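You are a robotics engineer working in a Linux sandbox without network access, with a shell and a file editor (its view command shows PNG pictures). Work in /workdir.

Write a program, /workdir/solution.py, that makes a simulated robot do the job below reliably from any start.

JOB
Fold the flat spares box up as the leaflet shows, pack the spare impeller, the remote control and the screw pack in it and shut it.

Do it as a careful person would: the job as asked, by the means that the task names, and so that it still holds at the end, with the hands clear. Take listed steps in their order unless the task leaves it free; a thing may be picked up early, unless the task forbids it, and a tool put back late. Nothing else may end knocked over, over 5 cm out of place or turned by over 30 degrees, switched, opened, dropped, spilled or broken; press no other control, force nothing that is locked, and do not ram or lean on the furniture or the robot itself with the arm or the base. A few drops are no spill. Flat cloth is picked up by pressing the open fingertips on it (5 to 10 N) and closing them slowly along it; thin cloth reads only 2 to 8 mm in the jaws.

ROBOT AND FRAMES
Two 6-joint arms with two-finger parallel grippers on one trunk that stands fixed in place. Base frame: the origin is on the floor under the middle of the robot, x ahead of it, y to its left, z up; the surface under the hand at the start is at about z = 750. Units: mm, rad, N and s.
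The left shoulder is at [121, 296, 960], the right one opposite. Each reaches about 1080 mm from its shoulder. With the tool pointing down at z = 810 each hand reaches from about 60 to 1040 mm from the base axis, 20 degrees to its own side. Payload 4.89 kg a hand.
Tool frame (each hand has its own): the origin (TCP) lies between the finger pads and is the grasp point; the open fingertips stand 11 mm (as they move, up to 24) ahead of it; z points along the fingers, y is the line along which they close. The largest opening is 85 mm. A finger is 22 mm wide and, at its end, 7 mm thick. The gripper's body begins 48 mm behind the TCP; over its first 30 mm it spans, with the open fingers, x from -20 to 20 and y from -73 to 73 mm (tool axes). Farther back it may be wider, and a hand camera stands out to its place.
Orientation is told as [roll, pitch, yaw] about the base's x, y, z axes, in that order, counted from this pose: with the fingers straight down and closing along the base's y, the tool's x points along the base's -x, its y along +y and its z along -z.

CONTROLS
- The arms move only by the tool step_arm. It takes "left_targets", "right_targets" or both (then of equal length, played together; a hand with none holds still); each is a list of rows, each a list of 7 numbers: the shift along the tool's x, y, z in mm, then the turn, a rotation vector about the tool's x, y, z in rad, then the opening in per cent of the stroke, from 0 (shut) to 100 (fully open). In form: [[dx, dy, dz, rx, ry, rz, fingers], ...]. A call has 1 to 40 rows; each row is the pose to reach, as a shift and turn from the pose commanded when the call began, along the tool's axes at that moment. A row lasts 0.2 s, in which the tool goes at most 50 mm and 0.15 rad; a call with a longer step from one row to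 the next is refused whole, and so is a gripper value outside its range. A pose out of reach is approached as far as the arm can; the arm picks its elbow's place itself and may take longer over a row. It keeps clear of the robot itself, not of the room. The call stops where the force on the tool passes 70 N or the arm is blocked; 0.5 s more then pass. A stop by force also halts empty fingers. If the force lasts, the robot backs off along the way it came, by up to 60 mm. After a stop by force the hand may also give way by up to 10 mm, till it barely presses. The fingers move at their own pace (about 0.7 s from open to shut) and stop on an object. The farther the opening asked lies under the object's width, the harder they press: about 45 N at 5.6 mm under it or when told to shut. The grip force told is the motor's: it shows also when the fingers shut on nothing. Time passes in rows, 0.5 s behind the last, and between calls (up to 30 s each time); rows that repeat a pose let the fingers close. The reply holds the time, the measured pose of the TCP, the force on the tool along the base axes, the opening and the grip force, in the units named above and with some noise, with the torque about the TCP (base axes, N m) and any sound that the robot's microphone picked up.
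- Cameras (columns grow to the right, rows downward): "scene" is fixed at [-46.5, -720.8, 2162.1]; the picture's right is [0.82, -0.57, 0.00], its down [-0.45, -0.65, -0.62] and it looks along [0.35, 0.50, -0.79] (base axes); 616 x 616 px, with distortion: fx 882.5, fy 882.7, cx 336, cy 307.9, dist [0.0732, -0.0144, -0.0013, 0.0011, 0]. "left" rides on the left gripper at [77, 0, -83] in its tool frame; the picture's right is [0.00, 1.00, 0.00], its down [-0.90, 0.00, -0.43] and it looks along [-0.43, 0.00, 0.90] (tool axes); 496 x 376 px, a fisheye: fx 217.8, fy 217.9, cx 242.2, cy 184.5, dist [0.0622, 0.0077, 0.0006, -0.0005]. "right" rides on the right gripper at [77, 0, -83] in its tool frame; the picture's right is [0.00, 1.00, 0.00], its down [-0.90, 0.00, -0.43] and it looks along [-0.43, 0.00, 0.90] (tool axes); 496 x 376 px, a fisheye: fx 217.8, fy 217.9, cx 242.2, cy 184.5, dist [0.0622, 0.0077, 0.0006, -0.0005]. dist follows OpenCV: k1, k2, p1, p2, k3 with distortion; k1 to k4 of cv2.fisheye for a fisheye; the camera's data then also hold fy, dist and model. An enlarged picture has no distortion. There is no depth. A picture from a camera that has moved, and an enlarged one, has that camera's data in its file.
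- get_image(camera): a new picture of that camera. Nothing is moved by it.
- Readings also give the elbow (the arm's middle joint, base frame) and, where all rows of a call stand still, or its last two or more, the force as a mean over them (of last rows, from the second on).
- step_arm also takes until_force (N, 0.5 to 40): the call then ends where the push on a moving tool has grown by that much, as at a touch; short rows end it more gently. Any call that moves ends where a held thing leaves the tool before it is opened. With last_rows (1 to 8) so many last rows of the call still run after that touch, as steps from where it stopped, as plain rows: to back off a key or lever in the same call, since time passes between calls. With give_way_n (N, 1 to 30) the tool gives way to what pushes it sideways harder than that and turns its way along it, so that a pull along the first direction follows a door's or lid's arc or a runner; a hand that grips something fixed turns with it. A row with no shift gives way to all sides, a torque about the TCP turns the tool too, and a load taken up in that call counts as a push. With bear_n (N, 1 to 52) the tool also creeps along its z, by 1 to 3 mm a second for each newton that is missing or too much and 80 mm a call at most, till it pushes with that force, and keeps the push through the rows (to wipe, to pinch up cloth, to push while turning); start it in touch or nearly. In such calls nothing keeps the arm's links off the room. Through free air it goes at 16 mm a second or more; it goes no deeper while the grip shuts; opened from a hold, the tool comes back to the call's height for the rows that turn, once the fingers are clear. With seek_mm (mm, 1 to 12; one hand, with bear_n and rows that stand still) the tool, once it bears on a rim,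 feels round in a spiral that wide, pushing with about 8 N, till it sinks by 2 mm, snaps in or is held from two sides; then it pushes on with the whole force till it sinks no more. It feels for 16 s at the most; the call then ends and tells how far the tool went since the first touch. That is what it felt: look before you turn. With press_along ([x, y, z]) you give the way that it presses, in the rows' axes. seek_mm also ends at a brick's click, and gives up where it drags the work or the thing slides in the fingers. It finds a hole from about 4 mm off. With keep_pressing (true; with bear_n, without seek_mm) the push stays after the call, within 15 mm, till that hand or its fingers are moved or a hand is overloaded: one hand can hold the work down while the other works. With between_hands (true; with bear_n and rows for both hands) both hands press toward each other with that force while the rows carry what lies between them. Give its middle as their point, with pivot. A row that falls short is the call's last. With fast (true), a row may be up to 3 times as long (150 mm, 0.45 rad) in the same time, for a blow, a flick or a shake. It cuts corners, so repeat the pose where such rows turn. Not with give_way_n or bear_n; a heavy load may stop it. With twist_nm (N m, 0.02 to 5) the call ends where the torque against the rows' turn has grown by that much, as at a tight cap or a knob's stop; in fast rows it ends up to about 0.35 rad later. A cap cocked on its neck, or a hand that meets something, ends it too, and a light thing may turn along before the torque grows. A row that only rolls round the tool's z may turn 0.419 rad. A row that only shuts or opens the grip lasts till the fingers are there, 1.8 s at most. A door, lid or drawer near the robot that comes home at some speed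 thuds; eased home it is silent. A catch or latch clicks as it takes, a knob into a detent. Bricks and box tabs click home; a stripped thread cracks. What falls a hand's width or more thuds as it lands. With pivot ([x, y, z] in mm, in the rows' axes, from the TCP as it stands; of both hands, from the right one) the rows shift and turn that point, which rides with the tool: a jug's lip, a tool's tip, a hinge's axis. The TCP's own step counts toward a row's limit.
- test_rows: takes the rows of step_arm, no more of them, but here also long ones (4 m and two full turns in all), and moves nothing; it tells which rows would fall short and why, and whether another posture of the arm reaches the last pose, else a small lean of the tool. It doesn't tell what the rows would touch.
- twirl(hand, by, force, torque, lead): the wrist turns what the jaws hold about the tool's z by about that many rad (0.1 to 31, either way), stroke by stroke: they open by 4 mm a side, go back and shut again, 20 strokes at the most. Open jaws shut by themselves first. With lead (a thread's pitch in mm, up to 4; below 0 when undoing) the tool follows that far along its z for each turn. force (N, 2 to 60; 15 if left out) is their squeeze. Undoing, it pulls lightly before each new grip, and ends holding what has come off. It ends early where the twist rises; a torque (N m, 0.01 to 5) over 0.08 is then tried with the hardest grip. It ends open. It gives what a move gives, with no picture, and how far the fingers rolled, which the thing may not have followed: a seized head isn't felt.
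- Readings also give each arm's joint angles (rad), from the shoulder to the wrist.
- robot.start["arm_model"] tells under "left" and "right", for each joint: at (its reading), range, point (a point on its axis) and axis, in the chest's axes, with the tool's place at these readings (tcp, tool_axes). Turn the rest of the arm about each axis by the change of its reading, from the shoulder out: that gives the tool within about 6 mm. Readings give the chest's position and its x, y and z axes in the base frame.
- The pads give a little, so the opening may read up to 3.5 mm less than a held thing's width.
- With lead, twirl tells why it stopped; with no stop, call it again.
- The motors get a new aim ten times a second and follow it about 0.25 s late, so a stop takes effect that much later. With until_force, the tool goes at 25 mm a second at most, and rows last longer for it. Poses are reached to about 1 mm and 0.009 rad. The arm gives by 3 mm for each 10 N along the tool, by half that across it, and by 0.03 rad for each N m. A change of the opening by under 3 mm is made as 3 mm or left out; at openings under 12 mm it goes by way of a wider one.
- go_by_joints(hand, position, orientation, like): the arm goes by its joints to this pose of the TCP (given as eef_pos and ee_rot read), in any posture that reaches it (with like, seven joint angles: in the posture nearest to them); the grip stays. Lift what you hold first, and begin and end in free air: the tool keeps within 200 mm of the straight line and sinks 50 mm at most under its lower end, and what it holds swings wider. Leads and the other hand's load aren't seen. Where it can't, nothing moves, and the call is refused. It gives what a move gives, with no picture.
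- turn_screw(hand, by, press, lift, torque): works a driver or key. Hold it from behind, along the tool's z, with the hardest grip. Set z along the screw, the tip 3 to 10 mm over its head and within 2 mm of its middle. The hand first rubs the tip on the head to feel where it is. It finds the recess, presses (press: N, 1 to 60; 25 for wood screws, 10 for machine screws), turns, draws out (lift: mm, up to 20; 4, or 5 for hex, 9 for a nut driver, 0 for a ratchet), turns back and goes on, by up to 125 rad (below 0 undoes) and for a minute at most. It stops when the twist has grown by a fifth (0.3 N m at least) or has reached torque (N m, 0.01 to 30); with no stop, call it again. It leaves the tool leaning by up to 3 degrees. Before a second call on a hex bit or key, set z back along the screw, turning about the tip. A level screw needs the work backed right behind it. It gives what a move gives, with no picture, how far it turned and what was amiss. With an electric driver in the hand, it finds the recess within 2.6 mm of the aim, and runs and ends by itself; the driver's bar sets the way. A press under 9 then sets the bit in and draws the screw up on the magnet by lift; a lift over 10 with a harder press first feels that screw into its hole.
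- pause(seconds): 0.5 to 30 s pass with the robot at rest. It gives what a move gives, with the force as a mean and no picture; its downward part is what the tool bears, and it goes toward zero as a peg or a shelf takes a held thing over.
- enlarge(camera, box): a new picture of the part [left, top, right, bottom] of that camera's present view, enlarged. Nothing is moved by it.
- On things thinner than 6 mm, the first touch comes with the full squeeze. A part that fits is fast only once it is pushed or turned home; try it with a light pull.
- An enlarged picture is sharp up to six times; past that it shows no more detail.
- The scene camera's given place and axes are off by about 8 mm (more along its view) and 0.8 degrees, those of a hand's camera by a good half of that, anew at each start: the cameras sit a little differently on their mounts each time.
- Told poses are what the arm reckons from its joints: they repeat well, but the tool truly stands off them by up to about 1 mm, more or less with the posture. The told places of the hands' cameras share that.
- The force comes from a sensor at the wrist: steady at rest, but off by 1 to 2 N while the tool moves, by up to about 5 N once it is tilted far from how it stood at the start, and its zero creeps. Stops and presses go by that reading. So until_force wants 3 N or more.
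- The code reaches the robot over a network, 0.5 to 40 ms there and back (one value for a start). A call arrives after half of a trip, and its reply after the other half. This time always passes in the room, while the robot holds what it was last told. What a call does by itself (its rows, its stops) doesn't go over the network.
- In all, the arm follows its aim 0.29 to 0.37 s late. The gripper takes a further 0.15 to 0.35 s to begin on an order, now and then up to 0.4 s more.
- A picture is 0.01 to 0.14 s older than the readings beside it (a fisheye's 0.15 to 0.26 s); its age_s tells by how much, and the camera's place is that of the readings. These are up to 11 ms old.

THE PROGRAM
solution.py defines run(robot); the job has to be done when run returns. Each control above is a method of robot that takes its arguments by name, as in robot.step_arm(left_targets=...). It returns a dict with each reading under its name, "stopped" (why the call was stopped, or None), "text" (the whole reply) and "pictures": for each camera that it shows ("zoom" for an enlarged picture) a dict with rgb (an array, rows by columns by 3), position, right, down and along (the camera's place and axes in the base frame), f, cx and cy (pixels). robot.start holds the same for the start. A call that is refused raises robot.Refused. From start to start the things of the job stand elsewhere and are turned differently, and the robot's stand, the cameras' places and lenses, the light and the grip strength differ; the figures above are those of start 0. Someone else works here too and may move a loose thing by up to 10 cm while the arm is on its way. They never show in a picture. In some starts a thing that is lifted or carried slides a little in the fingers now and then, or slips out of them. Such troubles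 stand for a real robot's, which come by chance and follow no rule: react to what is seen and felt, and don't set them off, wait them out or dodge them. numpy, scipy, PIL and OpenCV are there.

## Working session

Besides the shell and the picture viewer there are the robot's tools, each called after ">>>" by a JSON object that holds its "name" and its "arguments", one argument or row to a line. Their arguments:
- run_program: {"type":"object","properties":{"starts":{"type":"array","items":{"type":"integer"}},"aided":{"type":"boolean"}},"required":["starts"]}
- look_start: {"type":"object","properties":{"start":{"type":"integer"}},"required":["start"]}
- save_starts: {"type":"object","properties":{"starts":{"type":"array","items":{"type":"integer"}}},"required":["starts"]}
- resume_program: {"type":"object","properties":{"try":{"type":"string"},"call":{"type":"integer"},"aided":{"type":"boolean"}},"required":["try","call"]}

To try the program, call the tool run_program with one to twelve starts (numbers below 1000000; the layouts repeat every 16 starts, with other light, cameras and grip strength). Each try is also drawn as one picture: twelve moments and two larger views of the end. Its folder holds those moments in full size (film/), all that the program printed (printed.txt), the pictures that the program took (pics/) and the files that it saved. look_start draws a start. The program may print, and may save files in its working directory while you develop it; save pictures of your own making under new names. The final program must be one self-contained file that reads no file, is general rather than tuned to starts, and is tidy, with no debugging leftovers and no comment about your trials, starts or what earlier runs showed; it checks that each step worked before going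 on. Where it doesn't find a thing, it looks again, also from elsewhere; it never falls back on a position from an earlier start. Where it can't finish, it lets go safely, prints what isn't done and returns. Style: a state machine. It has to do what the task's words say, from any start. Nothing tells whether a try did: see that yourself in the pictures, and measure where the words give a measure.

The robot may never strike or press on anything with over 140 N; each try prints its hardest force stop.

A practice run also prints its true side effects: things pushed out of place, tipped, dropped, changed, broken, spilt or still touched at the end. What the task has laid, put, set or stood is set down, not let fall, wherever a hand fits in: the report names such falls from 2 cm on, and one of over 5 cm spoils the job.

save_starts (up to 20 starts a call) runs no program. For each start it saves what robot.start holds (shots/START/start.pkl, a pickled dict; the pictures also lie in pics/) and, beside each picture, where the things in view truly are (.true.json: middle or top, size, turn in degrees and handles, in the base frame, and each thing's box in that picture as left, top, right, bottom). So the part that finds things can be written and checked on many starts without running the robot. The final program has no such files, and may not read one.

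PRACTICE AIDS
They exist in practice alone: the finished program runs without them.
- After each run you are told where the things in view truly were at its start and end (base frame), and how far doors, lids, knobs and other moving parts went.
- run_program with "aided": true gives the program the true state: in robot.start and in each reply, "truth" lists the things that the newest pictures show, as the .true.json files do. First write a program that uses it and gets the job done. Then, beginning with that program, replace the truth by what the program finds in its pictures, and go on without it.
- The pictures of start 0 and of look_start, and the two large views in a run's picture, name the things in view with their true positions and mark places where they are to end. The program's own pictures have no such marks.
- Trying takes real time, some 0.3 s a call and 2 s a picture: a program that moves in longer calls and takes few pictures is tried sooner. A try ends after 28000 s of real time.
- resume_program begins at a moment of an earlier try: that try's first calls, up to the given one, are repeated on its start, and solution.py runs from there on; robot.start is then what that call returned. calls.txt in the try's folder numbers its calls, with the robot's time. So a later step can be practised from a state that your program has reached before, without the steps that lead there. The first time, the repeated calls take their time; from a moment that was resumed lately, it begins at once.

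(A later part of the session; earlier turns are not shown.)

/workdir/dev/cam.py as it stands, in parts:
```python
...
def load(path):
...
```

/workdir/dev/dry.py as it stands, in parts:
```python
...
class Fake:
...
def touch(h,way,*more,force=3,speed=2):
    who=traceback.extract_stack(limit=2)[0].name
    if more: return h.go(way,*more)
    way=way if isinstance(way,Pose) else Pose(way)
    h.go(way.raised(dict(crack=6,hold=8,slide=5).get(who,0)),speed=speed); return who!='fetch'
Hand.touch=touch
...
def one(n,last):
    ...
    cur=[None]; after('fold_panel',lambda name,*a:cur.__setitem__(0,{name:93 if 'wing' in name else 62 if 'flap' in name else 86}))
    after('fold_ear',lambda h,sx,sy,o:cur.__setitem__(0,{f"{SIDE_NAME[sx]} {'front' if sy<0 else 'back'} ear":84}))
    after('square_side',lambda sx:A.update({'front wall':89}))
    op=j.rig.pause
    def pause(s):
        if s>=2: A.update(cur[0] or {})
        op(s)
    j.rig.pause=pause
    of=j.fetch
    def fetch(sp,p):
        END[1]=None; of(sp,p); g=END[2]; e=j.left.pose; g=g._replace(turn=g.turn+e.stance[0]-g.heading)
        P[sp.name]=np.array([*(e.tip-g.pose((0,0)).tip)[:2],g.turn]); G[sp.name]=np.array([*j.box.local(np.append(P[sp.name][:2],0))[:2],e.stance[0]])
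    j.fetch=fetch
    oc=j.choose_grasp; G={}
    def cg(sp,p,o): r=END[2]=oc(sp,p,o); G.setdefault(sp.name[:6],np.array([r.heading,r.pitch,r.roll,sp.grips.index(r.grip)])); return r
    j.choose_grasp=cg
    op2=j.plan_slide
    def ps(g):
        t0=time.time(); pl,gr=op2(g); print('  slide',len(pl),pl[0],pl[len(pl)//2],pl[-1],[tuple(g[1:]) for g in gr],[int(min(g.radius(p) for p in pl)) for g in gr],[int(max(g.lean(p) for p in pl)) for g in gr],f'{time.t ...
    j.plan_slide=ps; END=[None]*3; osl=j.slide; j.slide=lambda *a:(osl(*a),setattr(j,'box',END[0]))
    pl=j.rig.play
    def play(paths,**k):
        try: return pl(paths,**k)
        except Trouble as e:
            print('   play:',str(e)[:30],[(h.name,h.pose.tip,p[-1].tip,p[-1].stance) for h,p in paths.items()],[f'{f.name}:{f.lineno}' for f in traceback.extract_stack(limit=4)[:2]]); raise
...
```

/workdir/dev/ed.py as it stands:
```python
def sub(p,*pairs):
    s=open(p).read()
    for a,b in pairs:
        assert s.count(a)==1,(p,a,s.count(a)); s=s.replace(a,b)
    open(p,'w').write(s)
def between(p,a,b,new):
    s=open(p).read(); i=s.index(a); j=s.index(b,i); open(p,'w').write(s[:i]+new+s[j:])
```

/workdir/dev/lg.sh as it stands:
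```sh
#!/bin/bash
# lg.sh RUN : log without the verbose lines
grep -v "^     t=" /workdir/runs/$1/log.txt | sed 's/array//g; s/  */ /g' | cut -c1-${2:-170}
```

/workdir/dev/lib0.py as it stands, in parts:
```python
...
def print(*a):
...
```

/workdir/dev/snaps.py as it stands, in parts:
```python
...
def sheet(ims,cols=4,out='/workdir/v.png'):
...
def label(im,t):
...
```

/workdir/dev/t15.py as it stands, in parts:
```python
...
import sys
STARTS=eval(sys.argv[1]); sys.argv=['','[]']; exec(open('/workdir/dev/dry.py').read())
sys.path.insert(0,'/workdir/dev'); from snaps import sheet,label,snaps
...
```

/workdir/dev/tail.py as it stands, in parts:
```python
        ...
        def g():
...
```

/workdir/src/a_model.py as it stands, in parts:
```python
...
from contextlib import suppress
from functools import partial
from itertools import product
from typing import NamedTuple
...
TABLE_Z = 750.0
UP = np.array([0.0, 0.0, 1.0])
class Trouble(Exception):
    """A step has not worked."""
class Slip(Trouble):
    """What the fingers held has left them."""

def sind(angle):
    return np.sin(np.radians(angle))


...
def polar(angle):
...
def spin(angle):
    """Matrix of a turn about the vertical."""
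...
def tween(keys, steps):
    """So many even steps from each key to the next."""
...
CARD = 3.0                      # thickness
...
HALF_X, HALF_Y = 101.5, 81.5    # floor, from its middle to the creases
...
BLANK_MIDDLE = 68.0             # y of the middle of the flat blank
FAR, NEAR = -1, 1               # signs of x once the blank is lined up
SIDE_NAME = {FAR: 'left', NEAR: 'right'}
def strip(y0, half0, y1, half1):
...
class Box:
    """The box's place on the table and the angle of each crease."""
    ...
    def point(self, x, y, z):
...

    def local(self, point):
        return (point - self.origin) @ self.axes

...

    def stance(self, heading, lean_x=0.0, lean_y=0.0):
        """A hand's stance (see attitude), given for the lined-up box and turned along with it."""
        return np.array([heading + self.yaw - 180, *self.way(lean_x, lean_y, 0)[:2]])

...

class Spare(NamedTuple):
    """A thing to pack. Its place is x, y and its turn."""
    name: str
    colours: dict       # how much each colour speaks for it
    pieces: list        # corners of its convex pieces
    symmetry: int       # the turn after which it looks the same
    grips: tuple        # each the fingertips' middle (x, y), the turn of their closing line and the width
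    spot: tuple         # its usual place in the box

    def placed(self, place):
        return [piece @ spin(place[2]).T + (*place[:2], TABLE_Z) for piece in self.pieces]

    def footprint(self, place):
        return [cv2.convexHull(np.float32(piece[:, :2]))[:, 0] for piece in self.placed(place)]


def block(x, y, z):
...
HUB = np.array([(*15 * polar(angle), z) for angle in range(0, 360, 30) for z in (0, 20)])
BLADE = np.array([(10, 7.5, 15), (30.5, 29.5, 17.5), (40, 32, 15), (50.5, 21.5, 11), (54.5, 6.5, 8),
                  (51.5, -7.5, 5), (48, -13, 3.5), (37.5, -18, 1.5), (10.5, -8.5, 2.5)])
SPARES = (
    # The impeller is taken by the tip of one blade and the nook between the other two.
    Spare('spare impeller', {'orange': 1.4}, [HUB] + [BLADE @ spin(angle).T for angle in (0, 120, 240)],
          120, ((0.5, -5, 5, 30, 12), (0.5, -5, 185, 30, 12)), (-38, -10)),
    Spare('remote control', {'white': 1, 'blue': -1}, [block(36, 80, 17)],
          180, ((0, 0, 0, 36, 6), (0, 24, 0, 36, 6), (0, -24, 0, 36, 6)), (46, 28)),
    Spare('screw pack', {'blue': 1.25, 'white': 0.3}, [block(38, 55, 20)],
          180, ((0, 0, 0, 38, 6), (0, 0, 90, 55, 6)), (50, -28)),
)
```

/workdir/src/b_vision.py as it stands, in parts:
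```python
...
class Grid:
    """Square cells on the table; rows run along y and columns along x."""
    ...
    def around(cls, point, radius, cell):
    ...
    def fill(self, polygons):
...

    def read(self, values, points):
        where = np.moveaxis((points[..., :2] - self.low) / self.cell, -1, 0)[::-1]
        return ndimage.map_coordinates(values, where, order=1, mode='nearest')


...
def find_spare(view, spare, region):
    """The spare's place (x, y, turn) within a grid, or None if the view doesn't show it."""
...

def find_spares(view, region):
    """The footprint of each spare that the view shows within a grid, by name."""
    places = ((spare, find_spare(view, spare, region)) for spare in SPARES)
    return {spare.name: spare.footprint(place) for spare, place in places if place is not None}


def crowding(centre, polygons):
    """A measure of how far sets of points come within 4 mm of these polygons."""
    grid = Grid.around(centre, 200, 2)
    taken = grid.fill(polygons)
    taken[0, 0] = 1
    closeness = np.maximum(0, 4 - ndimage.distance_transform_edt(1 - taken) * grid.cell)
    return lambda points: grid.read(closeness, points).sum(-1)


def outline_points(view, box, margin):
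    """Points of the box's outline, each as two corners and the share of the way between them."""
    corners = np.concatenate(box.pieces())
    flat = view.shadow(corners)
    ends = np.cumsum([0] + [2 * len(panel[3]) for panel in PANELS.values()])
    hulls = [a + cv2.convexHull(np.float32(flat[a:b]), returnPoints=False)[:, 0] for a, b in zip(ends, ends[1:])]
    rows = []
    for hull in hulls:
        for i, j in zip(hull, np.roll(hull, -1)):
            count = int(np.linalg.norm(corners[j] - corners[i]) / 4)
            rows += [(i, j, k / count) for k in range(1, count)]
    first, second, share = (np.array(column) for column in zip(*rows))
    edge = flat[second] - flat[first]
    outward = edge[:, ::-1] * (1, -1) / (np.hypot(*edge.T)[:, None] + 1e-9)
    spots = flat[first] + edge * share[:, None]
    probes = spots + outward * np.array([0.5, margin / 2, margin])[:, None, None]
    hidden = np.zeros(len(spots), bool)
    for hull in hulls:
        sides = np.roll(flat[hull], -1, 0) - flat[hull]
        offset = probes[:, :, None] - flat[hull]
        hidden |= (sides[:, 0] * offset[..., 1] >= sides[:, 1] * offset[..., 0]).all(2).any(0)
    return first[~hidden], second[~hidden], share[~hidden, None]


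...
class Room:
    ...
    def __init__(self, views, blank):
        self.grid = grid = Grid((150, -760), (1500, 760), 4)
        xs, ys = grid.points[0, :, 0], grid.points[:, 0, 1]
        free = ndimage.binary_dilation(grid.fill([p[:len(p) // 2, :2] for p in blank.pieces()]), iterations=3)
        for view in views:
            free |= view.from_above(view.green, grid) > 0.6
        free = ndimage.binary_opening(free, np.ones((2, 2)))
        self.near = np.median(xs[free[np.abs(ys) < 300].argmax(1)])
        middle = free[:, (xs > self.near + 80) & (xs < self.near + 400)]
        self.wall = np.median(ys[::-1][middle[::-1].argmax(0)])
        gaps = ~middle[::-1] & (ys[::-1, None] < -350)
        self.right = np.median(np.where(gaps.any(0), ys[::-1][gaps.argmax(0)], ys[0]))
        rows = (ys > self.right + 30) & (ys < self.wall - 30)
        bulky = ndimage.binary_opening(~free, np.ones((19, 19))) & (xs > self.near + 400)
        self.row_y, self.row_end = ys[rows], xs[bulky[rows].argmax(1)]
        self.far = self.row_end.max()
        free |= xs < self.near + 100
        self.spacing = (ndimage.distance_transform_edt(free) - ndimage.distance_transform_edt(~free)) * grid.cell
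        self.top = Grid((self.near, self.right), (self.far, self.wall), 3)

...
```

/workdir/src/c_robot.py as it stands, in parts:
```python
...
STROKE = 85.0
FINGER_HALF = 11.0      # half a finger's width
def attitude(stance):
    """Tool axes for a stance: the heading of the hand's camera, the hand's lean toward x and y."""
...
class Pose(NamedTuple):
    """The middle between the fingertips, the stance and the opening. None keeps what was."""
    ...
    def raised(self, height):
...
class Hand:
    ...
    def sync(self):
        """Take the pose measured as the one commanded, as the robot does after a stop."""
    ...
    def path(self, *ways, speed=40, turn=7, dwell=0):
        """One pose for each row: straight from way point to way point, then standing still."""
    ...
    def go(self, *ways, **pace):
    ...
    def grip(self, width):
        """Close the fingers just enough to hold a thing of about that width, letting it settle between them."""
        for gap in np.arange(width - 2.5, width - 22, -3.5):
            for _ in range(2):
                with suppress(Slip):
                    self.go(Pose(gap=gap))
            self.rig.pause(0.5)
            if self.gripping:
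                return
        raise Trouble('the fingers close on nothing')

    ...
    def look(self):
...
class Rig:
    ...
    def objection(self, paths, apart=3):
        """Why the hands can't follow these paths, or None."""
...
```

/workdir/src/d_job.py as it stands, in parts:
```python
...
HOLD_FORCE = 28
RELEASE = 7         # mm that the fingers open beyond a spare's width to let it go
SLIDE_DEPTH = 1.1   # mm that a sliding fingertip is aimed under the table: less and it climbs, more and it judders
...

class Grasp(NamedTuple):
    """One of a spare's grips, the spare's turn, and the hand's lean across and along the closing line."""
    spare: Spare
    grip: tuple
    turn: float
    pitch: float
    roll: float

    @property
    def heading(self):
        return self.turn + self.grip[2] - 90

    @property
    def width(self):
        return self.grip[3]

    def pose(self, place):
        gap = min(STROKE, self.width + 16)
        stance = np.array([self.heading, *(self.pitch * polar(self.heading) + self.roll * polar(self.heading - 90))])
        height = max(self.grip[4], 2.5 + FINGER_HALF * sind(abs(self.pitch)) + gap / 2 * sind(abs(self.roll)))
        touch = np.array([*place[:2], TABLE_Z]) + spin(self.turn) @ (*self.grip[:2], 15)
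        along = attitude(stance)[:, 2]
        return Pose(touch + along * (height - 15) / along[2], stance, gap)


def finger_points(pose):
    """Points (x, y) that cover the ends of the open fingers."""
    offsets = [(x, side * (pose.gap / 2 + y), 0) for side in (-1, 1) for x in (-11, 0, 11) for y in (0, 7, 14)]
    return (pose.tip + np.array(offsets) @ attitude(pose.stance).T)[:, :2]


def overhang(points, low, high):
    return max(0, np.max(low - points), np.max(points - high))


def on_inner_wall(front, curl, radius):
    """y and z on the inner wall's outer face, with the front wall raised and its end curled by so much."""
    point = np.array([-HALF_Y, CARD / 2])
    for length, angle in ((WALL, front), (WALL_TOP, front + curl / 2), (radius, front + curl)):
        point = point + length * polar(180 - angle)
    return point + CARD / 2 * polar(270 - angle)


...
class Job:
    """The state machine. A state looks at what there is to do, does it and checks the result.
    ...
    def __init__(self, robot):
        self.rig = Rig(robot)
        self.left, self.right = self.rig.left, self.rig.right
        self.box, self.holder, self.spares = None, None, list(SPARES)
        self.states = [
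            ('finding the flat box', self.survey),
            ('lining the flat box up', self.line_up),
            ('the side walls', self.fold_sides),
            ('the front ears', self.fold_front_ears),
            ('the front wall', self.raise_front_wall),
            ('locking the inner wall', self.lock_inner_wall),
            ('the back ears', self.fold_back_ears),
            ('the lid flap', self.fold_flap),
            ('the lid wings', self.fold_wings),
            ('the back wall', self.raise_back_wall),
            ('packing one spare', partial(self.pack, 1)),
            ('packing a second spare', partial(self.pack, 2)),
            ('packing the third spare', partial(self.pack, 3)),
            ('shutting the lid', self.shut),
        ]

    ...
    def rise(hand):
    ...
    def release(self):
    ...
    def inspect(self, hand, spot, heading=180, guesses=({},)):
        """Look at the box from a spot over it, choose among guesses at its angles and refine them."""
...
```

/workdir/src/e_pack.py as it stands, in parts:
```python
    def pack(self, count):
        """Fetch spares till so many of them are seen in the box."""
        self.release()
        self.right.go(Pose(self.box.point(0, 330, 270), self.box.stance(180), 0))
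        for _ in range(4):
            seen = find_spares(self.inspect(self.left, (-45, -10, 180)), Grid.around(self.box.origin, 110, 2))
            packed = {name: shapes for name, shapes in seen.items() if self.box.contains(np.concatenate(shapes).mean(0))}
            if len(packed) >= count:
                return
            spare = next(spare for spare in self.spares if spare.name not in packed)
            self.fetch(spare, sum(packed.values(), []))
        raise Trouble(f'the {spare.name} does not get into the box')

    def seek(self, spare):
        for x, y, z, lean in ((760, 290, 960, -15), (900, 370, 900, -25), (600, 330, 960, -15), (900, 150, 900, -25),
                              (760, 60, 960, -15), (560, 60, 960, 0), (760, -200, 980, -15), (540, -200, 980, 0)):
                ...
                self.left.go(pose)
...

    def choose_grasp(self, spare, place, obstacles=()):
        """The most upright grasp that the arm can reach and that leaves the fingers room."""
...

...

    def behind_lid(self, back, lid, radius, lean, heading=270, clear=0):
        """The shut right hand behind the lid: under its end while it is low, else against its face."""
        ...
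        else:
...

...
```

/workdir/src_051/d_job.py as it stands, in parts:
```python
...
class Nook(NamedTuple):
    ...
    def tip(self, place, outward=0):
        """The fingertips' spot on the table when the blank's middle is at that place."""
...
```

```bash
cd /workdir && for r in 054_start24 054_start25; do dev/lg.sh $r 170 | grep -v "spare #\|remote #\|screw #"; done
```

```text
== finding the flat box t=0 call=0
 survey #12 t=28 [626.5 74.8 96. ] err[-0.5 -0.2 -0. ] ag0.99
>> -5 5 13 stance [143.5 0. 0. ] touch False z=13.5 [-0.9 -0.3 1.2] yaw0 -11.0 rel[ 7.1 -8.3 -2.5] yaw-11 tilt6
 grip 30.4 18.5 [-1.3 -0.6 5. ] rel[ 8.1 -6.6 -3.5] yaw-5 tilt5
 carried True rel[ 8.5 -6.4 -3.2] yaw-5 tilt5
 down True rel[ 8.9 -5.6 -4.4] yaw-5 tilt0
>> -5 5 4 stance [209.5 -0. 0. ] touch True z=13.7 [0.3 0.4 0.9] yaw0 -5.0 rel[-1.7 -5.4 -1.7] yaw-4 tilt6
 grip 30.0 18.6 [0. 0. 3.1] rel[ 0.1 -5.5 -4.3] yaw2 tilt2
 carried True rel[-0.1 -5.2 -4.4] yaw2 tilt2
 down True rel[-0.1 -5.6 -4.9] yaw2 tilt0
>> -7 0 4 stance [151.5 0. 0. ] touch True z=11.5 [-0.4 -0.4 1.7] yaw0 2.0 rel[10.6 -7.9 0.5] yaw3 tilt8
 grip 30.4 18.3 [-0.6 -0.2 4.3] rel[10.5 -5.9 -1.8] yaw9 tilt7
 carried True rel[10.3 -5.8 -1.3] yaw9 tilt7
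 down True rel[10.2 -4.7 -2.5] yaw9 tilt0
>> -6 3 10 stance [221.5 -0. 0. ] touch True z=12.2 [0.3 0. 1.1] yaw0 9.0 rel[-1.8 -6.4 0.8] yaw10 tilt9
 grip 30.4 17.2 [0.3 0.2 4.1] rel[-0.1 -6.4 -1.8] yaw18 tilt6
 carried True rel[ 0.3 -5.6 -2.1] yaw18 tilt6
 down True rel[ 1.2 -5.7 -3.3] yaw18 tilt0
>> -6 3 10 stance [170. 0. 0.] touch True z=12.1 [1. 0.1 1.5] yaw0 18.0 rel[11.8 -4.7 -0.1] yaw18 tilt9
 grip 30.4 17.0 [-0.8 2.2 4.6] rel[11.8 -1.6 -2.7] yaw24 tilt8
 carried True rel[10.8 -2.5 -2.3] yaw24 tilt7
 down True rel[10.9 -0.6 -3.4] yaw24 tilt0
The box is folded, packed and shut.
== finding the flat box t=0 call=0
 survey #12 t=29 [765.2 -32.2 15.4] err[-1.8 -0.2 0.4] ag0.99
>> -5 5 13 stance [153.5 0. 0. ] touch False z=13.4 [ 0.3 -0.3 1.5] yaw0 120.0 rel[ 5.9 2. -2.4] yaw120 tilt3
 grip 30.4 17.0 [-0.1 0. 2.7] rel[ 7. 1.8 -1.6] yaw124 tilt5
 carried True rel[ 6.4 2.6 -1.8] yaw124 tilt5
 down True rel[ 6.8 3.7 -3.7] yaw124 tilt0
>> -5 5 4 stance [218. -0. 0.] touch True z=12.3 [0.3 0.5 1.4] yaw0 124.0 rel[-5.7 2.9 -0.3] yaw125 tilt11
 grip 30.0 16.8 [ 0. -0.1 3.6] rel[-3.9 1.6 -3. ] yaw132 tilt4
 carried True rel[-3.7 1.2 -3. ] yaw132 tilt4
 down True rel[-3. 0.3 -3.7] yaw132 tilt0
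>> -7 0 4 stance [161.5 0. 0. ] touch True z=10.4 [-0.1 -0.4 1.3] yaw0 132.0 rel[7.6 2.3 1.6] yaw133 tilt7
 grip 30.0 18.3 [-0.2 0.2 2.8] rel[5.7 2.1 1.6] yaw144 tilt9
 carried True rel[6.6 2.8 1.7] yaw144 tilt9
 down True rel[ 6.3 4.9 -1.3] yaw143 tilt0
>> -6 3 10 stance [236. -0. 0.] touch False z=11.7 [0. 0.5 3.4] yaw0 143.0 rel[-6.4 0.2 0.3] yaw143 tilt9
 grip 30.8 17.8 [1. 1.5 5.8] rel[-4.6 -0.9 -0.3] yaw151 tilt9
 carried True rel[-4.8 -0.9 -0.2] yaw151 tilt9
 down True rel[-2.6 -0.9 -2.3] yaw153 tilt0
>> -6 3 10 stance [186. -0. 0.] touch False z=11.5 [ 0.9 -1.6 3.4] yaw0 153.0 rel[3.9 5.6 1.5] yaw154 tilt9
 grip 30.8 18.3 [-0.9 -0.6 6.3] rel[3.2 5.4 0.2] yaw162 tilt11
 carried True rel[2.9 4.6 0.5] yaw163 tilt10
 down True rel[ 2.3 7.1 -2.8] yaw162 tilt0
The box is folded, packed and shut.
```

```bash
cd /workdir && python3 - <<'E'
exec(open('dev/ed.py').read())
sub('src/a_model.py',('''def sind(angle):''','''class Blocked(Trouble):
    """The fingers can't get round a thing."""


def sind(angle):'''),
('''FAR, NEAR = -1, 1 ''','''FREE_FLOOR = (-94, -66), (94, 76)   # corners of the part that the lid's flap and wings leave free
FAR, NEAR = -1, 1 '''))
between('src/a_model.py','    def local(self, point):','    def stance(self','''    def local(self, points):
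        """Box coordinates of points given by x and y, or by x, y and z."""
        size = np.shape(points)[-1]
        return (points - self.origin[:size]) @ self.axes[:size, :size]

    def contains(self, place):
        return (np.abs(self.local(place[:2])) < (HALF_X, HALF_Y)).all()

    def walls(self):
        """The standing walls and the open lid from above, as one ring."""
        outer, inner = strip(-84, 108, 300, 108), strip(-77, 104, 83, 104)
        return np.array([self.point(x, y, 0)[:2] for x, y in (*outer, outer[0], *inner, inner[0])])

''')
s=open('src/a_model.py').read()
s=s[:s.index('class Spare(NamedTuple):')]+'''class Grip(NamedTuple):
    """Where the fingers take a spare, in its own axes."""
    turn: float         # of the line along which they close
    width: float
    y: float = 0
    height: float = 6   # of their tips
    aside: float = 0    # how far their middle stands beside the place that they press


class Spare(NamedTuple):
    """A thing to pack. Its place is x, y and its turn."""
    name: str
    colours: dict       # how much each colour speaks for it
    pieces: list        # corners of its convex pieces
    symmetry: int       # the turn after which it looks the same
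    grips: tuple        # the best first
    berth: tuple        # corners of its part of the box

'''+s[s.index('    def placed(self, place):'):s.index('SPARES = (')]+'''SPARES = (
    # The impeller is taken by its hub, with the fingers set off toward the low side of a blade.
    Spare('spare impeller', {'orange': 1.4}, [HUB] + [BLADE @ spin(angle).T for angle in (0, 120, 240)], 120,
          (Grip(1, 30, height=13, aside=6), Grip(181, 30, height=13, aside=-6)), ((-90, -50), (0, 72))),
    Spare('remote control', {'white': 1, 'blue': -1}, [block(36, 80, 17)], 180,
          (Grip(0, 36), Grip(0, 36, 24), Grip(0, 36, -24), Grip(90, 80)), ((12, 8), (92, 56))),
    Spare('screw pack', {'blue': 1.25, 'white': 0.3}, [block(38, 55, 20)], 180,
          (Grip(0, 38), Grip(90, 55)), ((20, -63), (85, -3))),
)

'''
open('src/a_model.py','w').write(s)

between('src/d_job.py','class Grasp(NamedTuple):','def on_inner_wall','''class Grasp(NamedTuple):
    """One of a spare's grips, the spare's turn, and the hand's lean across and along the closing line."""
    grip: Grip
    turn: float
    pitch: float
    roll: float

    @property
    def heading(self):
        return self.turn + self.grip.turn - 90

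    @property
    def fits_box(self):
        return math.hypot(self.pitch, self.roll) < 15 and self.grip.width < 60

    def pose(self, place):
        gap = min(STROKE, self.grip.width + 16)
        stance = np.array([self.heading, *(self.pitch * polar(self.heading) + self.roll * polar(self.heading - 90))])
        height = max(self.grip.height, 2.5 + FINGER_HALF * sind(abs(self.pitch)) + gap / 2 * sind(abs(self.roll)))
        touch = np.array([*place[:2], TABLE_Z]) + spin(self.turn) @ (0, self.grip.y, 13)
        across, _, along = attitude(stance).T
        return Pose(touch + along * (height - 13) / along[2] + across * self.grip.aside, stance, gap)


def finger_points(pose, length):
    """Points (x, y) that cover the open fingers up to that far from their tips."""
    offsets = [(x, side * (pose.gap / 2 + out), -back) for side in (-1, 1) for x in (-11, 0, 11)
               for out, back in ((0, 0), (7, 0), (14, 10), (21, 40), (29, 49)) if back <= length]
    return (pose.tip + np.array(offsets) @ attitude(pose.stance).T)[:, :2]


def overhang(points, corners):
    """How far sets of points stand out of a rectangle, along x and along y. Below 0 they are inside."""
    return np.maximum(corners[0] - points, points - corners[1]).max(-2)


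''')
sub('src/d_job.py',("self.box, self.holder, self.spares = None, None, list(SPARES)","self.box = None\n        self.holder = None              # the hand that presses the box down, and the name of its spot\n        self.spares = list(SPARES)      # those still to pack\n        self.packed = []                # footprints of the others"),
("""            ('packing one spare', partial(self.pack, 1)),
            ('packing a second spare', partial(self.pack, 2)),
            ('packing the third spare', partial(self.pack, 3)),
""","""            ('packing one spare', self.pack),
            ('packing a second spare', self.pack),
            ('packing the third spare', self.pack),
"""))
sub('src/a_model.py',("from functools import partial\n",""))
between('src/c_robot.py','        """Close the fingers just enough','            if self.gripping:','''        """Close the fingers just enough to hold a thing of about that width."""
        for gap in np.arange(width - 2.5, width - 22, -3.5):
            self.go(Pose(gap=gap), dwell=6)
''')
between('src/b_vision.py','def find_spares(view, region):','def crowding','''def footprints(view, spares, region):
    """The outlines of those spares that the view shows within a grid."""
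    places = ((spare, find_spare(view, spare, region)) for spare in spares)
    return [shape for spare, place in places if place is not None for shape in spare.footprint(place)]


''')
between('src/e_pack.py','    def pack(self, count):','    def seek(self','''    def pack(self):
        """Fetch the next spare from wherever it lies: one that has fallen into the box is set down anew."""
        self.release()
        self.right.go(Pose(self.box.point(0, 330, 270), self.box.stance(180), 0))
        spare, hindrance = self.spares[0], None
        try:
            self.fetch(spare)
        except Blocked as trouble:
            hindrance = trouble
            self.spares = self.spares[1:] + [spare]
            self.rise(self.left)
        place = find_spare(self.inspect(self.left, (-45, -10, 180)), spare, Grid.around(self.box.origin, 110, 2))
        if place is None or not self.box.contains(place):
            raise hindrance or Trouble(f'the {spare.name} is not seen in the box')
        footprint = spare.footprint(place)
        if not hindrance and overhang(self.box.local(np.concatenate(footprint)), FREE_FLOOR).max() > 2:
            raise Trouble(f'the {spare.name} lies in the way of the lid')
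        self.packed += footprint
        self.spares = [other for other in self.spares if other is not spare]

''')
between('src/e_pack.py','    def choose_grasp(self','    def behind_lid(self','''    def choose_grasp(self, spare, place, others):
        """The most upright grasp that the arm can reach and that leaves the fingers room."""
        by_spares, by_walls, options = crowding(place, others), crowding(place, [self.box.walls()]), []
        for grip, turn, pitch, roll in product(
                spare.grips, range(-360, 361, spare.symmetry), range(-42, 43, 6), range(-18, 19, 6)):
            grasp = Grasp(grip, place[2] + turn, pitch, roll)
            pose = grasp.pose(place)
            camera = pose.tip + attitude(pose.stance) @ (77, 0, -106)
            if 10 < grasp.heading < 305 and camera[2] > TABLE_Z + (85 if self.box.contains(place) else 45):
                awkward = abs(pitch) + abs(roll) * pose.gap / 15 + abs(grasp.heading - 180) / 15
                options.append((awkward + 15 * spare.grips.index(grip), grasp, pose))
        for _, grasp, pose in sorted(options, key=lambda option: option[0]):
            if not (by_spares(finger_points(pose, 20)) or by_walls(finger_points(pose, 50))
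                    or self.rig.objection({self.left: self.left.path(pose.raised(70), pose)})):
                return grasp
        raise Blocked(f'the {spare.name} is out of reach or hemmed in')

    def choose_spot(self, spare, grasp):
        """The pose for setting a spare down near its berth, clear of the others and of the walls."""
        box, shifts, options = self.box, Grid.around((0, 0), 60, 2).points.reshape(-1, 1, 2), []
        by_spares, by_walls = crowding(box.origin, self.packed), crowding(box.origin, [box.walls()])
        for heading in box.yaw - np.arange(0, 91, 15):
            place = np.array([*box.origin[:2], grasp.turn + heading - grasp.heading])
            pose = grasp._replace(turn=place[2]).pose(place)._replace(gap=grasp.grip.width + RELEASE)
            outlines = np.concatenate([tween([*shape, shape[0]], 6) for shape in spare.footprint(place)]) + shifts
            costs = (100 * np.maximum(0, overhang(box.local(outlines), FREE_FLOOR) + 3).sum(1)
                     + 50 * by_walls(finger_points(pose, 50) + shifts)
                     + 5 * (by_spares(outlines) + by_spares(finger_points(pose, 20) + shifts))
                     + ((overhang(box.local(outlines), spare.berth) + 30) ** 2).sum(1) / 50)
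            options.append((costs.min(), Pose(pose.tip + np.append(shifts[costs.argmin()], 0), pose.stance)))
        return min(options, key=lambda option: option[0])[1]

    def come_over(self, spare):
        """Bring the open hand over a spare, till a look from there shows that it has stayed in its place."""
        hand, place, others = self.left, self.seek(spare), self.packed
        for _ in range(5):
            above = self.choose_grasp(spare, place, others).pose(place).raised(70)
            hand.go(above)
            view = hand.look()
            place = find_spare(view, spare, Grid.around(place, 180, 2))
            if place is None:
                place = self.seek(spare)
                continue
            others = self.packed + footprints(view, self.spares[1:], Grid.around(place, 130, 2))
            grasp = self.choose_grasp(spare, place, others)
            if np.linalg.norm(grasp.pose(place).raised(70).tip - above.tip) < 15:
                return grasp, place
        raise Trouble(f'the {spare.name} does not stay in its place')

    def plan_carry(self, spare, grasp, place):
        """Way points from a spare's place, low over the table, to the pose for setting it down.

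        One that could only be taken in a way that doesn't fit the box is set down before it, to be taken anew.
        """
        box, start = self.box, grasp.pose(place)
        height, lift = start.tip[2] - TABLE_Z, OVER_WALL if box.contains(place) else OVER_SPARES
        clear_x = min(start.tip[0], self.rig.room.row_end.min() - 90)
        way = [start.tip + lift * UP, np.array([clear_x, *start.tip[1:]]) + lift * UP]
        front = Pose(box.point(0, -175, height), start.stance)
        if not grasp.fits_box:
            return [*way, front.raised(lift), front.raised(-2)]
        end = self.choose_spot(spare, grasp)
        if not box.contains(place):
            way += [Pose(front.tip + lift * UP, end.stance), box.point(box.local(end.tip)[0], -145, height + OVER_WALL)]
        return [*way, end.raised(OVER_WALL), end]

    def fetch(self, spare):
        """Take a spare with the left hand and set it down in the box."""
        for _ in range(3):
            grasp, place = self.come_over(spare)
            self.carry(spare, grasp, place)
            if grasp.fits_box:
                return

    def carry(self, spare, grasp, place):
        hand, start = self.left, grasp.pose(place).raised(CARD * self.box.contains(place))
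        lifted, *way, end = self.plan_carry(spare, grasp, place)
        hand.go(start.raised(70))
        hand.sync()
        if hand.touch(start, force=5, speed=5) and hand.pose.tip[2] - start.tip[2] > 3:
            raise Blocked('a finger has come down on something')
        try:
            hand.grip(grasp.grip.width)
            hand.go(lifted, speed=10)
            hand.go(*way, speed=30)
            hand.sync()
            if hand.touch(end, force=4, speed=5) and hand.pose.tip[2] - end.tip[2] > 14:
                hand.go(*way[:0:-1], speed=30)
                raise Trouble(f'the {spare.name} has met something on its way down')
            if not hand.gripping:
                raise Slip(f'the {spare.name} has slipped out')
        except Trouble:
            if hand.gripping:
                hand.touch(np.append(hand.pose.tip[:2], end.tip[2]), force=4, speed=5)
            raise
        finally:
            hand.go(Pose(gap=min(STROKE, grasp.grip.width + RELEASE)), dwell=3)
        hand.go(hand.pose.raised(100), speed=20)

''')
between('dev/dry.py','    of=j.fetch','    op2=j.plan_slide','''    of=j.carry; G={}
    def carry(sp,g,p):
        of(sp,g,p); G.setdefault(sp.name[:6],np.array([g.heading,g.pitch,g.roll,sp.grips.index(g.grip)])); e=j.left.pose; g=g._replace(turn=g.turn+e.stance[0]-g.heading)
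        P[sp.name]=np.array([*(e.tip-g.pose((0,0)).tip)[:2],g.turn]); G[sp.name]=np.array([*j.box.local(P[sp.name][:2]),e.stance[0]])
    j.carry=carry
''')
sub('dev/dry.py',("who!='fetch'","who!='carry'"))
E
(OMP_NUM_THREADS=1 python3 dev/dry.py "range(0,16,2)" > /tmp/a.txt 2>&1 & OMP_NUM_THREADS=1 python3 dev/dry.py "range(1,16,2)" > /tmp/b.txt 2>&1; wait); cat /tmp/a.txt /tmp/b.txt | grep -v "slide\|^start" | sed 's/\.//g; s/  */ /g' | cut -c1-200
```

```text
Traceback (most recent call last):
 File "/workdir/dev/drypy", line 81, in <module>
 for n in eval(sysargv[1]): one(n,eval(sysargv[2]) if len(sysargv)>2 else None)
 ~~~^^^^^^^^^^^^^^^^^^^^^^^^^^^^^^^^^^^^^^^^^^^^^^^^^^
 File "/workdir/dev/drypy", line 78, in one
 try: f()
 ~^^
 File "<string>", line 1305, in pack
 File "<string>", line 1400, in fetch
 File "/workdir/dev/drypy", line 62, in carry
 of(sp,g,p); Gsetdefault(spname[:6],nparray([gheading,gpitch,groll,spgripsindex(ggrip)])); e=jleftpose; g=g_replace(turn=gturn+estance[0]-gheading)
 ~~^^^^^^^^
 File "<string>", line 1406, in carry
 File "<string>", line 1385, in plan_carry
NameError: name 'OVER_SPARES' is not defined
Traceback (most recent call last):
 File "/workdir/dev/drypy", line 81, in <module>
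 for n in eval(sysargv[1]): one(n,eval(sysargv[2]) if len(sysargv)>2 else None)
 ~~~^^^^^^^^^^^^^^^^^^^^^^^^^^^^^^^^^^^^^^^^^^^^^^^^^^
 File "/workdir/dev/drypy", line 78, in one
 try: f()
 ~^^
 File "<string>", line 1305, in pack
 File "<string>", line 1400, in fetch
 File "/workdir/dev/drypy", line 62, in carry
 of(sp,g,p); Gsetdefault(spname[:6],nparray([gheading,gpitch,groll,spgripsindex(ggrip)])); e=jleftpose; g=g_replace(turn=gturn+estance[0]-gheading)
 ~~^^^^^^^^
 File "<string>", line 1406, in carry
 File "<string>", line 1385, in plan_carry
NameError: name 'OVER_SPARES' is not defined
```

```bash
cd /workdir && python3 - <<'E'
exec(open('dev/ed.py').read())
sub('src/d_job.py',("RELEASE = 7 ","OVER_SPARES = 30    # mm that a spare is lifted to pass over the others\nOVER_WALL = 68      # and to pass over the box's wall\nRELEASE = 7 "))
E
cat > dev/dry2.sh <<'E'
#!/bin/bash
cd /workdir; (OMP_NUM_THREADS=1 python3 dev/dry.py "range(0,8)" "$@" > /tmp/a.txt 2>&1 & OMP_NUM_THREADS=1 python3 dev/dry.py "range(8,16)" "$@" > /tmp/b.txt 2>&1; wait); cat /tmp/a.txt /tmp/b.txt | grep -v "  slide\|^start" | sed 's/\.//g; s/  */ /g' | cut -c1-200
E
chmod +x dev/dry2.sh; time dev/dry2.sh
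```

```text
 ok 5880 [203 0 0 0] [-36 12 135] [149 -6 0 0] [48 32 90] [221 0 0 0] [ 44 -34 90]
 ok 6010 [191 0 0 0] [-36 12 135] [176 0 0 0] [48 32 90] [256 0 0 0] [ 44 -34 90]
 ok 5950 [174 0 0 0] [-36 12 135] [253 0 0 0] [48 32 90] [90 0 0 0] [ 44 -34 90]
 ok 5930 [215 12 0 0] [-36 12 135] [153 0 0 0] [48 32 90] [108 0 0 0] [ 44 -34 90]
 ok 5900 [180 0 0 0] [-36 12 135] [232 0 0 0] [48 32 90] [103 0 0 0] [ 44 -34 90]
 ok 5890 [222 0 0 0] [-36 12 135] [171 0 -6 0] [ 50 12 180] [160 0 0 0] [ 48 -36 90]
 ok 5990 [166 0 0 0] [-36 12 135] [146 0 0 0] [48 32 90] [194 0 0 0] [ 44 -34 90]
 ok 5910 [161 0 0 0] [-36 12 135] [92 0 0 0] [48 32 90] [254 12 0 1] [ 40 -44 90]
 ok 5970 [140 0 0 0] [-36 12 135] [266 0 0 0] [48 32 90] [231 0 0 0] [ 44 -34 90]
 ok 6110 [151 0 0 0] [-36 12 135] [130 -6 0 0] [48 32 90] [162 12 0 0] [ 44 -34 90]
 ok 6010 [139 0 0 0] [-36 12 135] [245 0 0 0] [48 32 90] [268 0 0 0] [ 44 -34 90]
 ok 6130 [181 6 0 0] [-36 12 135] [209 0 0 0] [48 32 90] [268 0 0 0] [ 44 -34 90]
 ok 6030 [137 0 0 0] [-36 12 135] [265 0 0 0] [48 32 90] [172 0 0 0] [ 44 -34 90]
 ok 5930 [215 0 0 0] [-36 12 135] [263 0 0 0] [48 32 90] [252 0 0 0] [ 44 -34 90]
 ok 5980 [225 0 0 0] [-36 12 135] [97 0 0 0] [48 32 90] [174 0 0 0] [ 44 -34 90]
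 ok 6010 [249 0 0 0] [-36 12 135] [95 0 0 0] [48 32 90] [92 0 0 0] [ 44 -34 90]
real	0m56.484s
user	1m43.573s
sys	0m3.910s
```

```bash
cd /workdir && python3 - <<'E'
exec(open('dev/ed.py').read())
sub('src/e_pack.py',("+ ((overhang(box.local(outlines), spare.berth) + 30) ** 2).sum(1) / 50)","+ 15 * np.logaddexp(0, overhang(box.local(outlines), spare.berth) / 3).sum(1))"))
E
cat > dev/t16.py <<'E'
"""layouts in the box for various grasps"""
import sys
sys.argv=['','[]']; exec(open('/workdir/dev/dry.py').read())
sys.path.insert(0,'/workdir/dev'); from snaps import sheet,label
d=pickle.load(open(f'/workdir/shots/0/start.pkl','rb')); ims=[]
for C in [((0,0,0),(0,0,0),(0,0,0)),((1,0,0),(0,0,0),(1,0,0)),((0,12,0),(0,0,-6),(0,0,0)),((0,-12,0),(1,12,0),(1,12,0)),((1,12,0),(2,-12,0),(1,-12,0)),((0,0,0),(0,0,6),(0,12,0)),((0,0,0),(1,0,0),(0,0,6)),((0,0,0),(0,0,0),(1,0,-6))]:
    j=Job(Fake(d)); b=j.box=Box(620,-120,180); im=np.zeros((360,440,3),np.uint8); px=lambda p:np.int32(b.local(np.array(p))*(2,-2)+(220,190)); o=[]
    cv2.rectangle(im,(20,30),(420,336),(150,110,60))
    for sp,(g,p,r),col in zip(SPARES,C,((255,130,0),(255,255,255),(60,120,255))):
        g=Grasp(sp.grips[g],0,p,r); e=j.choose_spot(sp,g); g=g._replace(turn=e.stance[0]-g.heading); pl=np.array([*(e.tip-g.pose((0,0)).tip)[:2],g.turn])
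        j.packed+=sp.footprint(pl); cv2.polylines(im,[px(s) for s in sp.footprint(pl)],True,col); o.append(np.array([*b.local(pl[:2]),e.stance[0]]))
        for q in px(finger_points(e._replace(gap=g.grip.width+7),50)): cv2.circle(im,tuple(q),1,col,-1)
    print(*o); ims.append(label(im,str(C).replace(' ','')))
sheet(ims,4)
E
python3 dev/t16.py
```

```text
[-36.  12. 135.] [ 50.  24. 180.] [ 48. -34.  90.]
[-46.  10. 135.] [ 50.  26. 180.] [ 40. -32.  90.]
[-36.  12. 135.] [ 50.  22. 180.] [ 48. -34.  90.]
[-36.  12. 135.] [ 50.  24. 180.] [ 40. -40.  90.]
[-46.  10. 135.] [ 50.  26. 180.] [ 40. -32.  90.]
[-36.  12. 135.] [ 50.  30. 180.] [ 48. -34.  90.]
[-36.  12. 135.] [ 50.  24. 180.] [ 52. -34.  90.]
[-36.  12. 135.] [ 50.  24. 180.] [ 38. -32. 120.]
```

View /workdir/v.png

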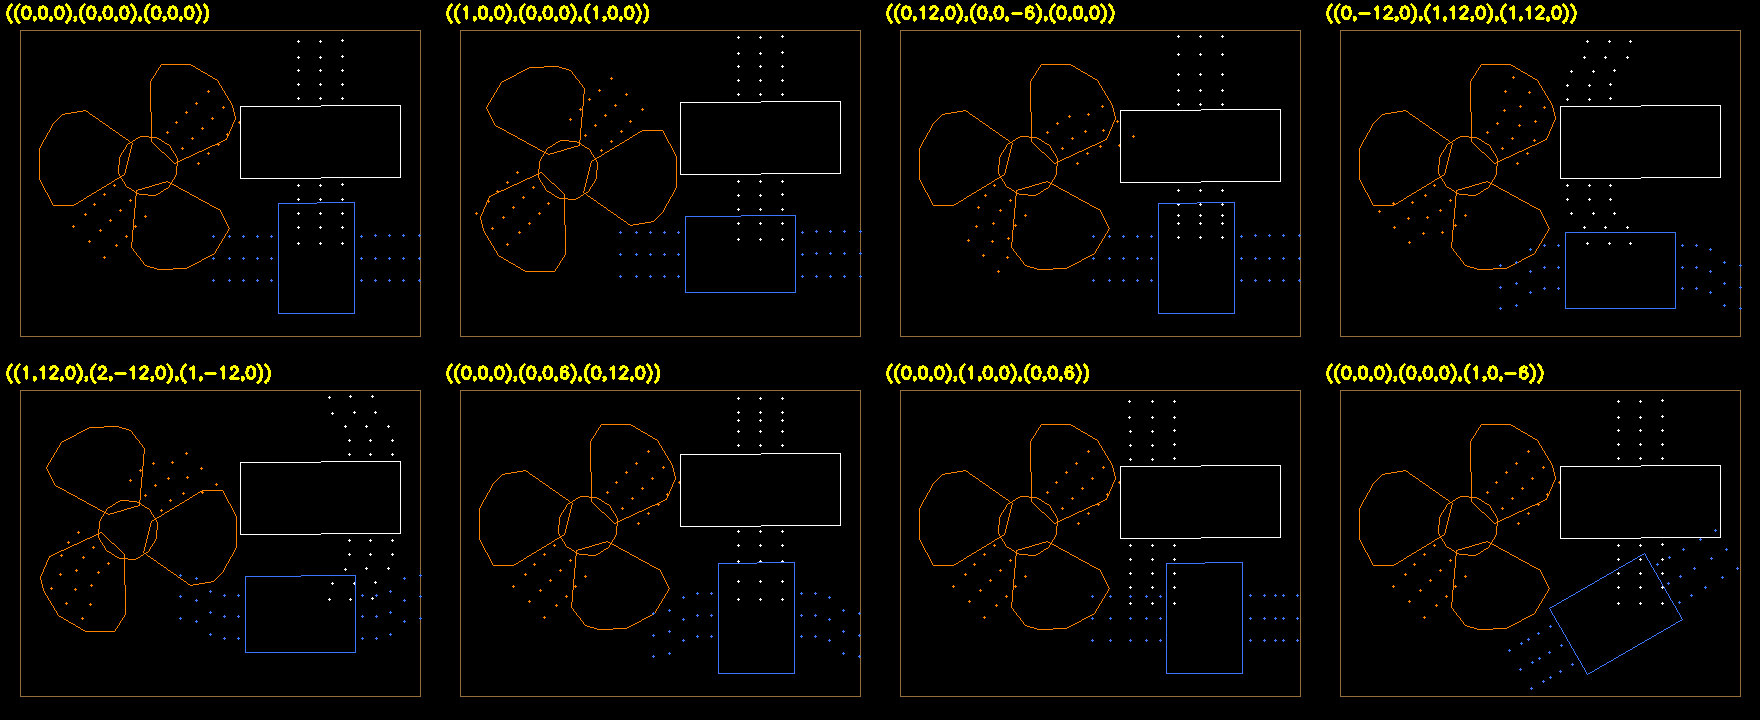

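```bash
cd /workdir && python3 - <<'E'
exec(open('dev/ed.py').read())
between('src/b_vision.py','def crowding(','def outline_points','''def clearance_from(polygons, centre):
    """A function that tells how far sets of points near the centre keep from these polygons."""
    grid = Grid.around(centre, 200, 1)
    free = grid.fill(polygons) == 0
    free[0, 0] = False
    spacing = grid.spacing(free)
    return lambda points: grid.read(spacing, points).min(-1)


''')
sub('src/b_vision.py',('''    def read(self, values, points):''','''    def spacing(self, free):
        """Each cell's distance from the nearest that isn't free; below 0 within those."""
        return (ndimage.distance_transform_edt(free) - ndimage.distance_transform_edt(~free)) * self.cell

    def read(self, values, points):'''),
('''        free |= xs < self.near + 100
        self.spacing = (ndimage.distance_transform_edt(free) - ndimage.distance_transform_edt(~free)) * grid.cell
''','''        self.spacing = grid.spacing(free | (xs < self.near + 100))
'''))
between('src/a_model.py','    def walls(self):','    def stance(self','''    def rectangle(self, low, high):
        """The closed outline on the table of a rectangle given by two corners."""
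        return [self.point(x, y, 0)[:2] for x, y in (low, (high[0], low[1]), high, (low[0], high[1]), low)]

    def walls(self):
        """The standing walls and the open lid from above, as one ring."""
        return self.rectangle((-108, -84), (108, 300)) + self.rectangle((-103, -76), (103, 82))

''')
sub('src/a_model.py',("((-90, -50), (0, 72))","((-94, -50), (10, 72))"),("((12, 8), (92, 56))","((10, 6), (90, 44))"),("((20, -63), (85, -3))","((12, -62), (85, -6))"))
sub('src/e_pack.py',("by_spares, by_walls, options = crowding(place, others), crowding(place, [self.box.walls()]), []","to_spares, to_walls, options = clearance_from(others, place), clearance_from([self.box.walls()], place), []"),
('''            if not (by_spares(finger_points(pose, 20)) or by_walls(finger_points(pose, 50))
                    or self.rig.objection(''','''            if (min(to_spares(finger_points(pose, 20)), to_walls(finger_points(pose, 50))) >= 3
                    and not self.rig.objection('''),
('''        by_spares, by_walls = crowding(box.origin, self.packed), crowding(box.origin, [box.walls()])
''','''        taken = self.packed + [box.rectangle(*other.berth) for other in self.spares[1:]]
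        to_spares, to_walls = clearance_from(taken, box.origin), clearance_from([box.walls()], box.origin)
'''))
between('src/e_pack.py','            costs = (100 *','            options.append((costs.min()','''            from_walls = np.minimum(-overhang(box.local(outlines), FREE_FLOOR).max(1), to_walls(finger_points(pose, 50) + shifts))
            from_spares = np.minimum(to_spares(outlines), to_spares(finger_points(pose, 20) + shifts) + 4)
            costs = (100 * np.maximum(0, 3 - from_walls) + np.maximum(0, 12 - from_spares) ** 2
                     + 9 * np.logaddexp(0, overhang(box.local(outlines), spare.berth) / 3).sum(1))
''')
sub('dev/t16.py',("j.packed+=sp.footprint(pl);","j.packed+=sp.footprint(pl); j.spares.pop(0);"))
E
python3 dev/t16.py
```

```text
[-36.  22. 135.] [ 50.  28. 180.] [ 48. -34.  90.]
[-46.  -6. 135.] [ 50.  28. 180.] [ 42. -32. 120.]
[-36.  22. 135.] [ 50.  24. 180.] [ 48. -34.  90.]
[-36.  22. 135.] [ 50.  28. 180.] [ 40. -42.  90.]
[-46.  -6. 135.] [ 50.  28. 180.] [ 46. -32. 120.]
[-36.  22. 135.] [ 50.  30. 180.] [ 48. -34.  90.]
[-36.  22. 135.] [ 50.  28. 180.] [ 48. -34.  90.]
[-36.  22. 135.] [ 50.  28. 180.] [ 36. -44.  90.]
```

View /workdir/v.png

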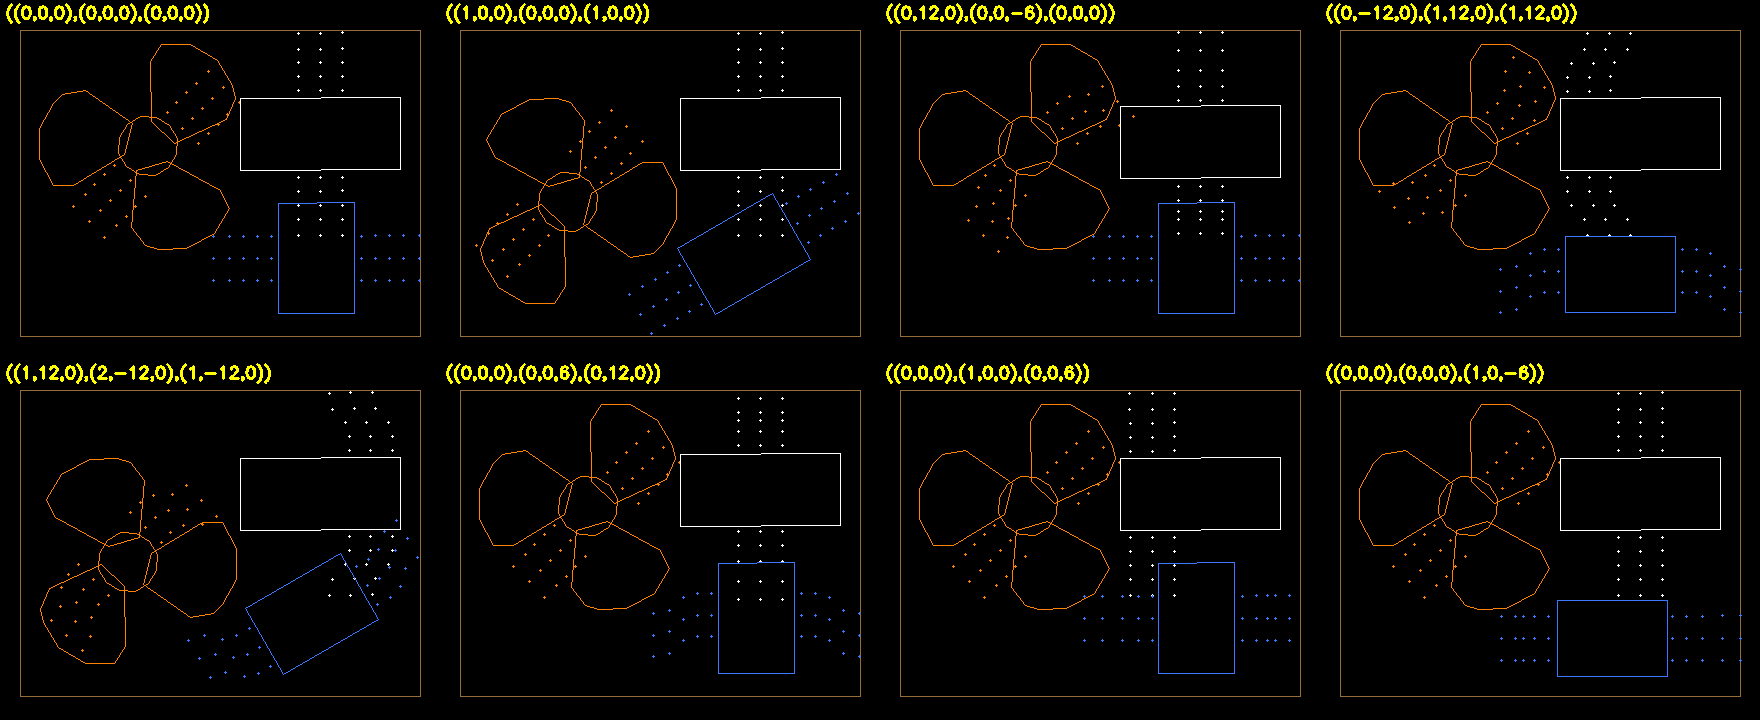

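```bash
cd /workdir && sed -i 's/((-94, -50), (10, 72))/((-94, -45), (10, 66))/' src/a_model.py && dev/dry2.sh | awk '{print $1,$2,$7,$8,$9,$14,$15,$16,$17,$22,$23,$24,$25}' | sed 's/ok [0-9]*//' | sort | uniq -c && python3 dev/mk.py verb=lining,pack,shut,lock
```

```text
      1  [-36 10 135] [ 50 24 180] [ 48 -34 90]
      1  [-36 10 135] [ 50 28 180] [ 40 -44 90]
     14  [-36 10 135] [ 50 28 180] [ 48 -34 90]
```

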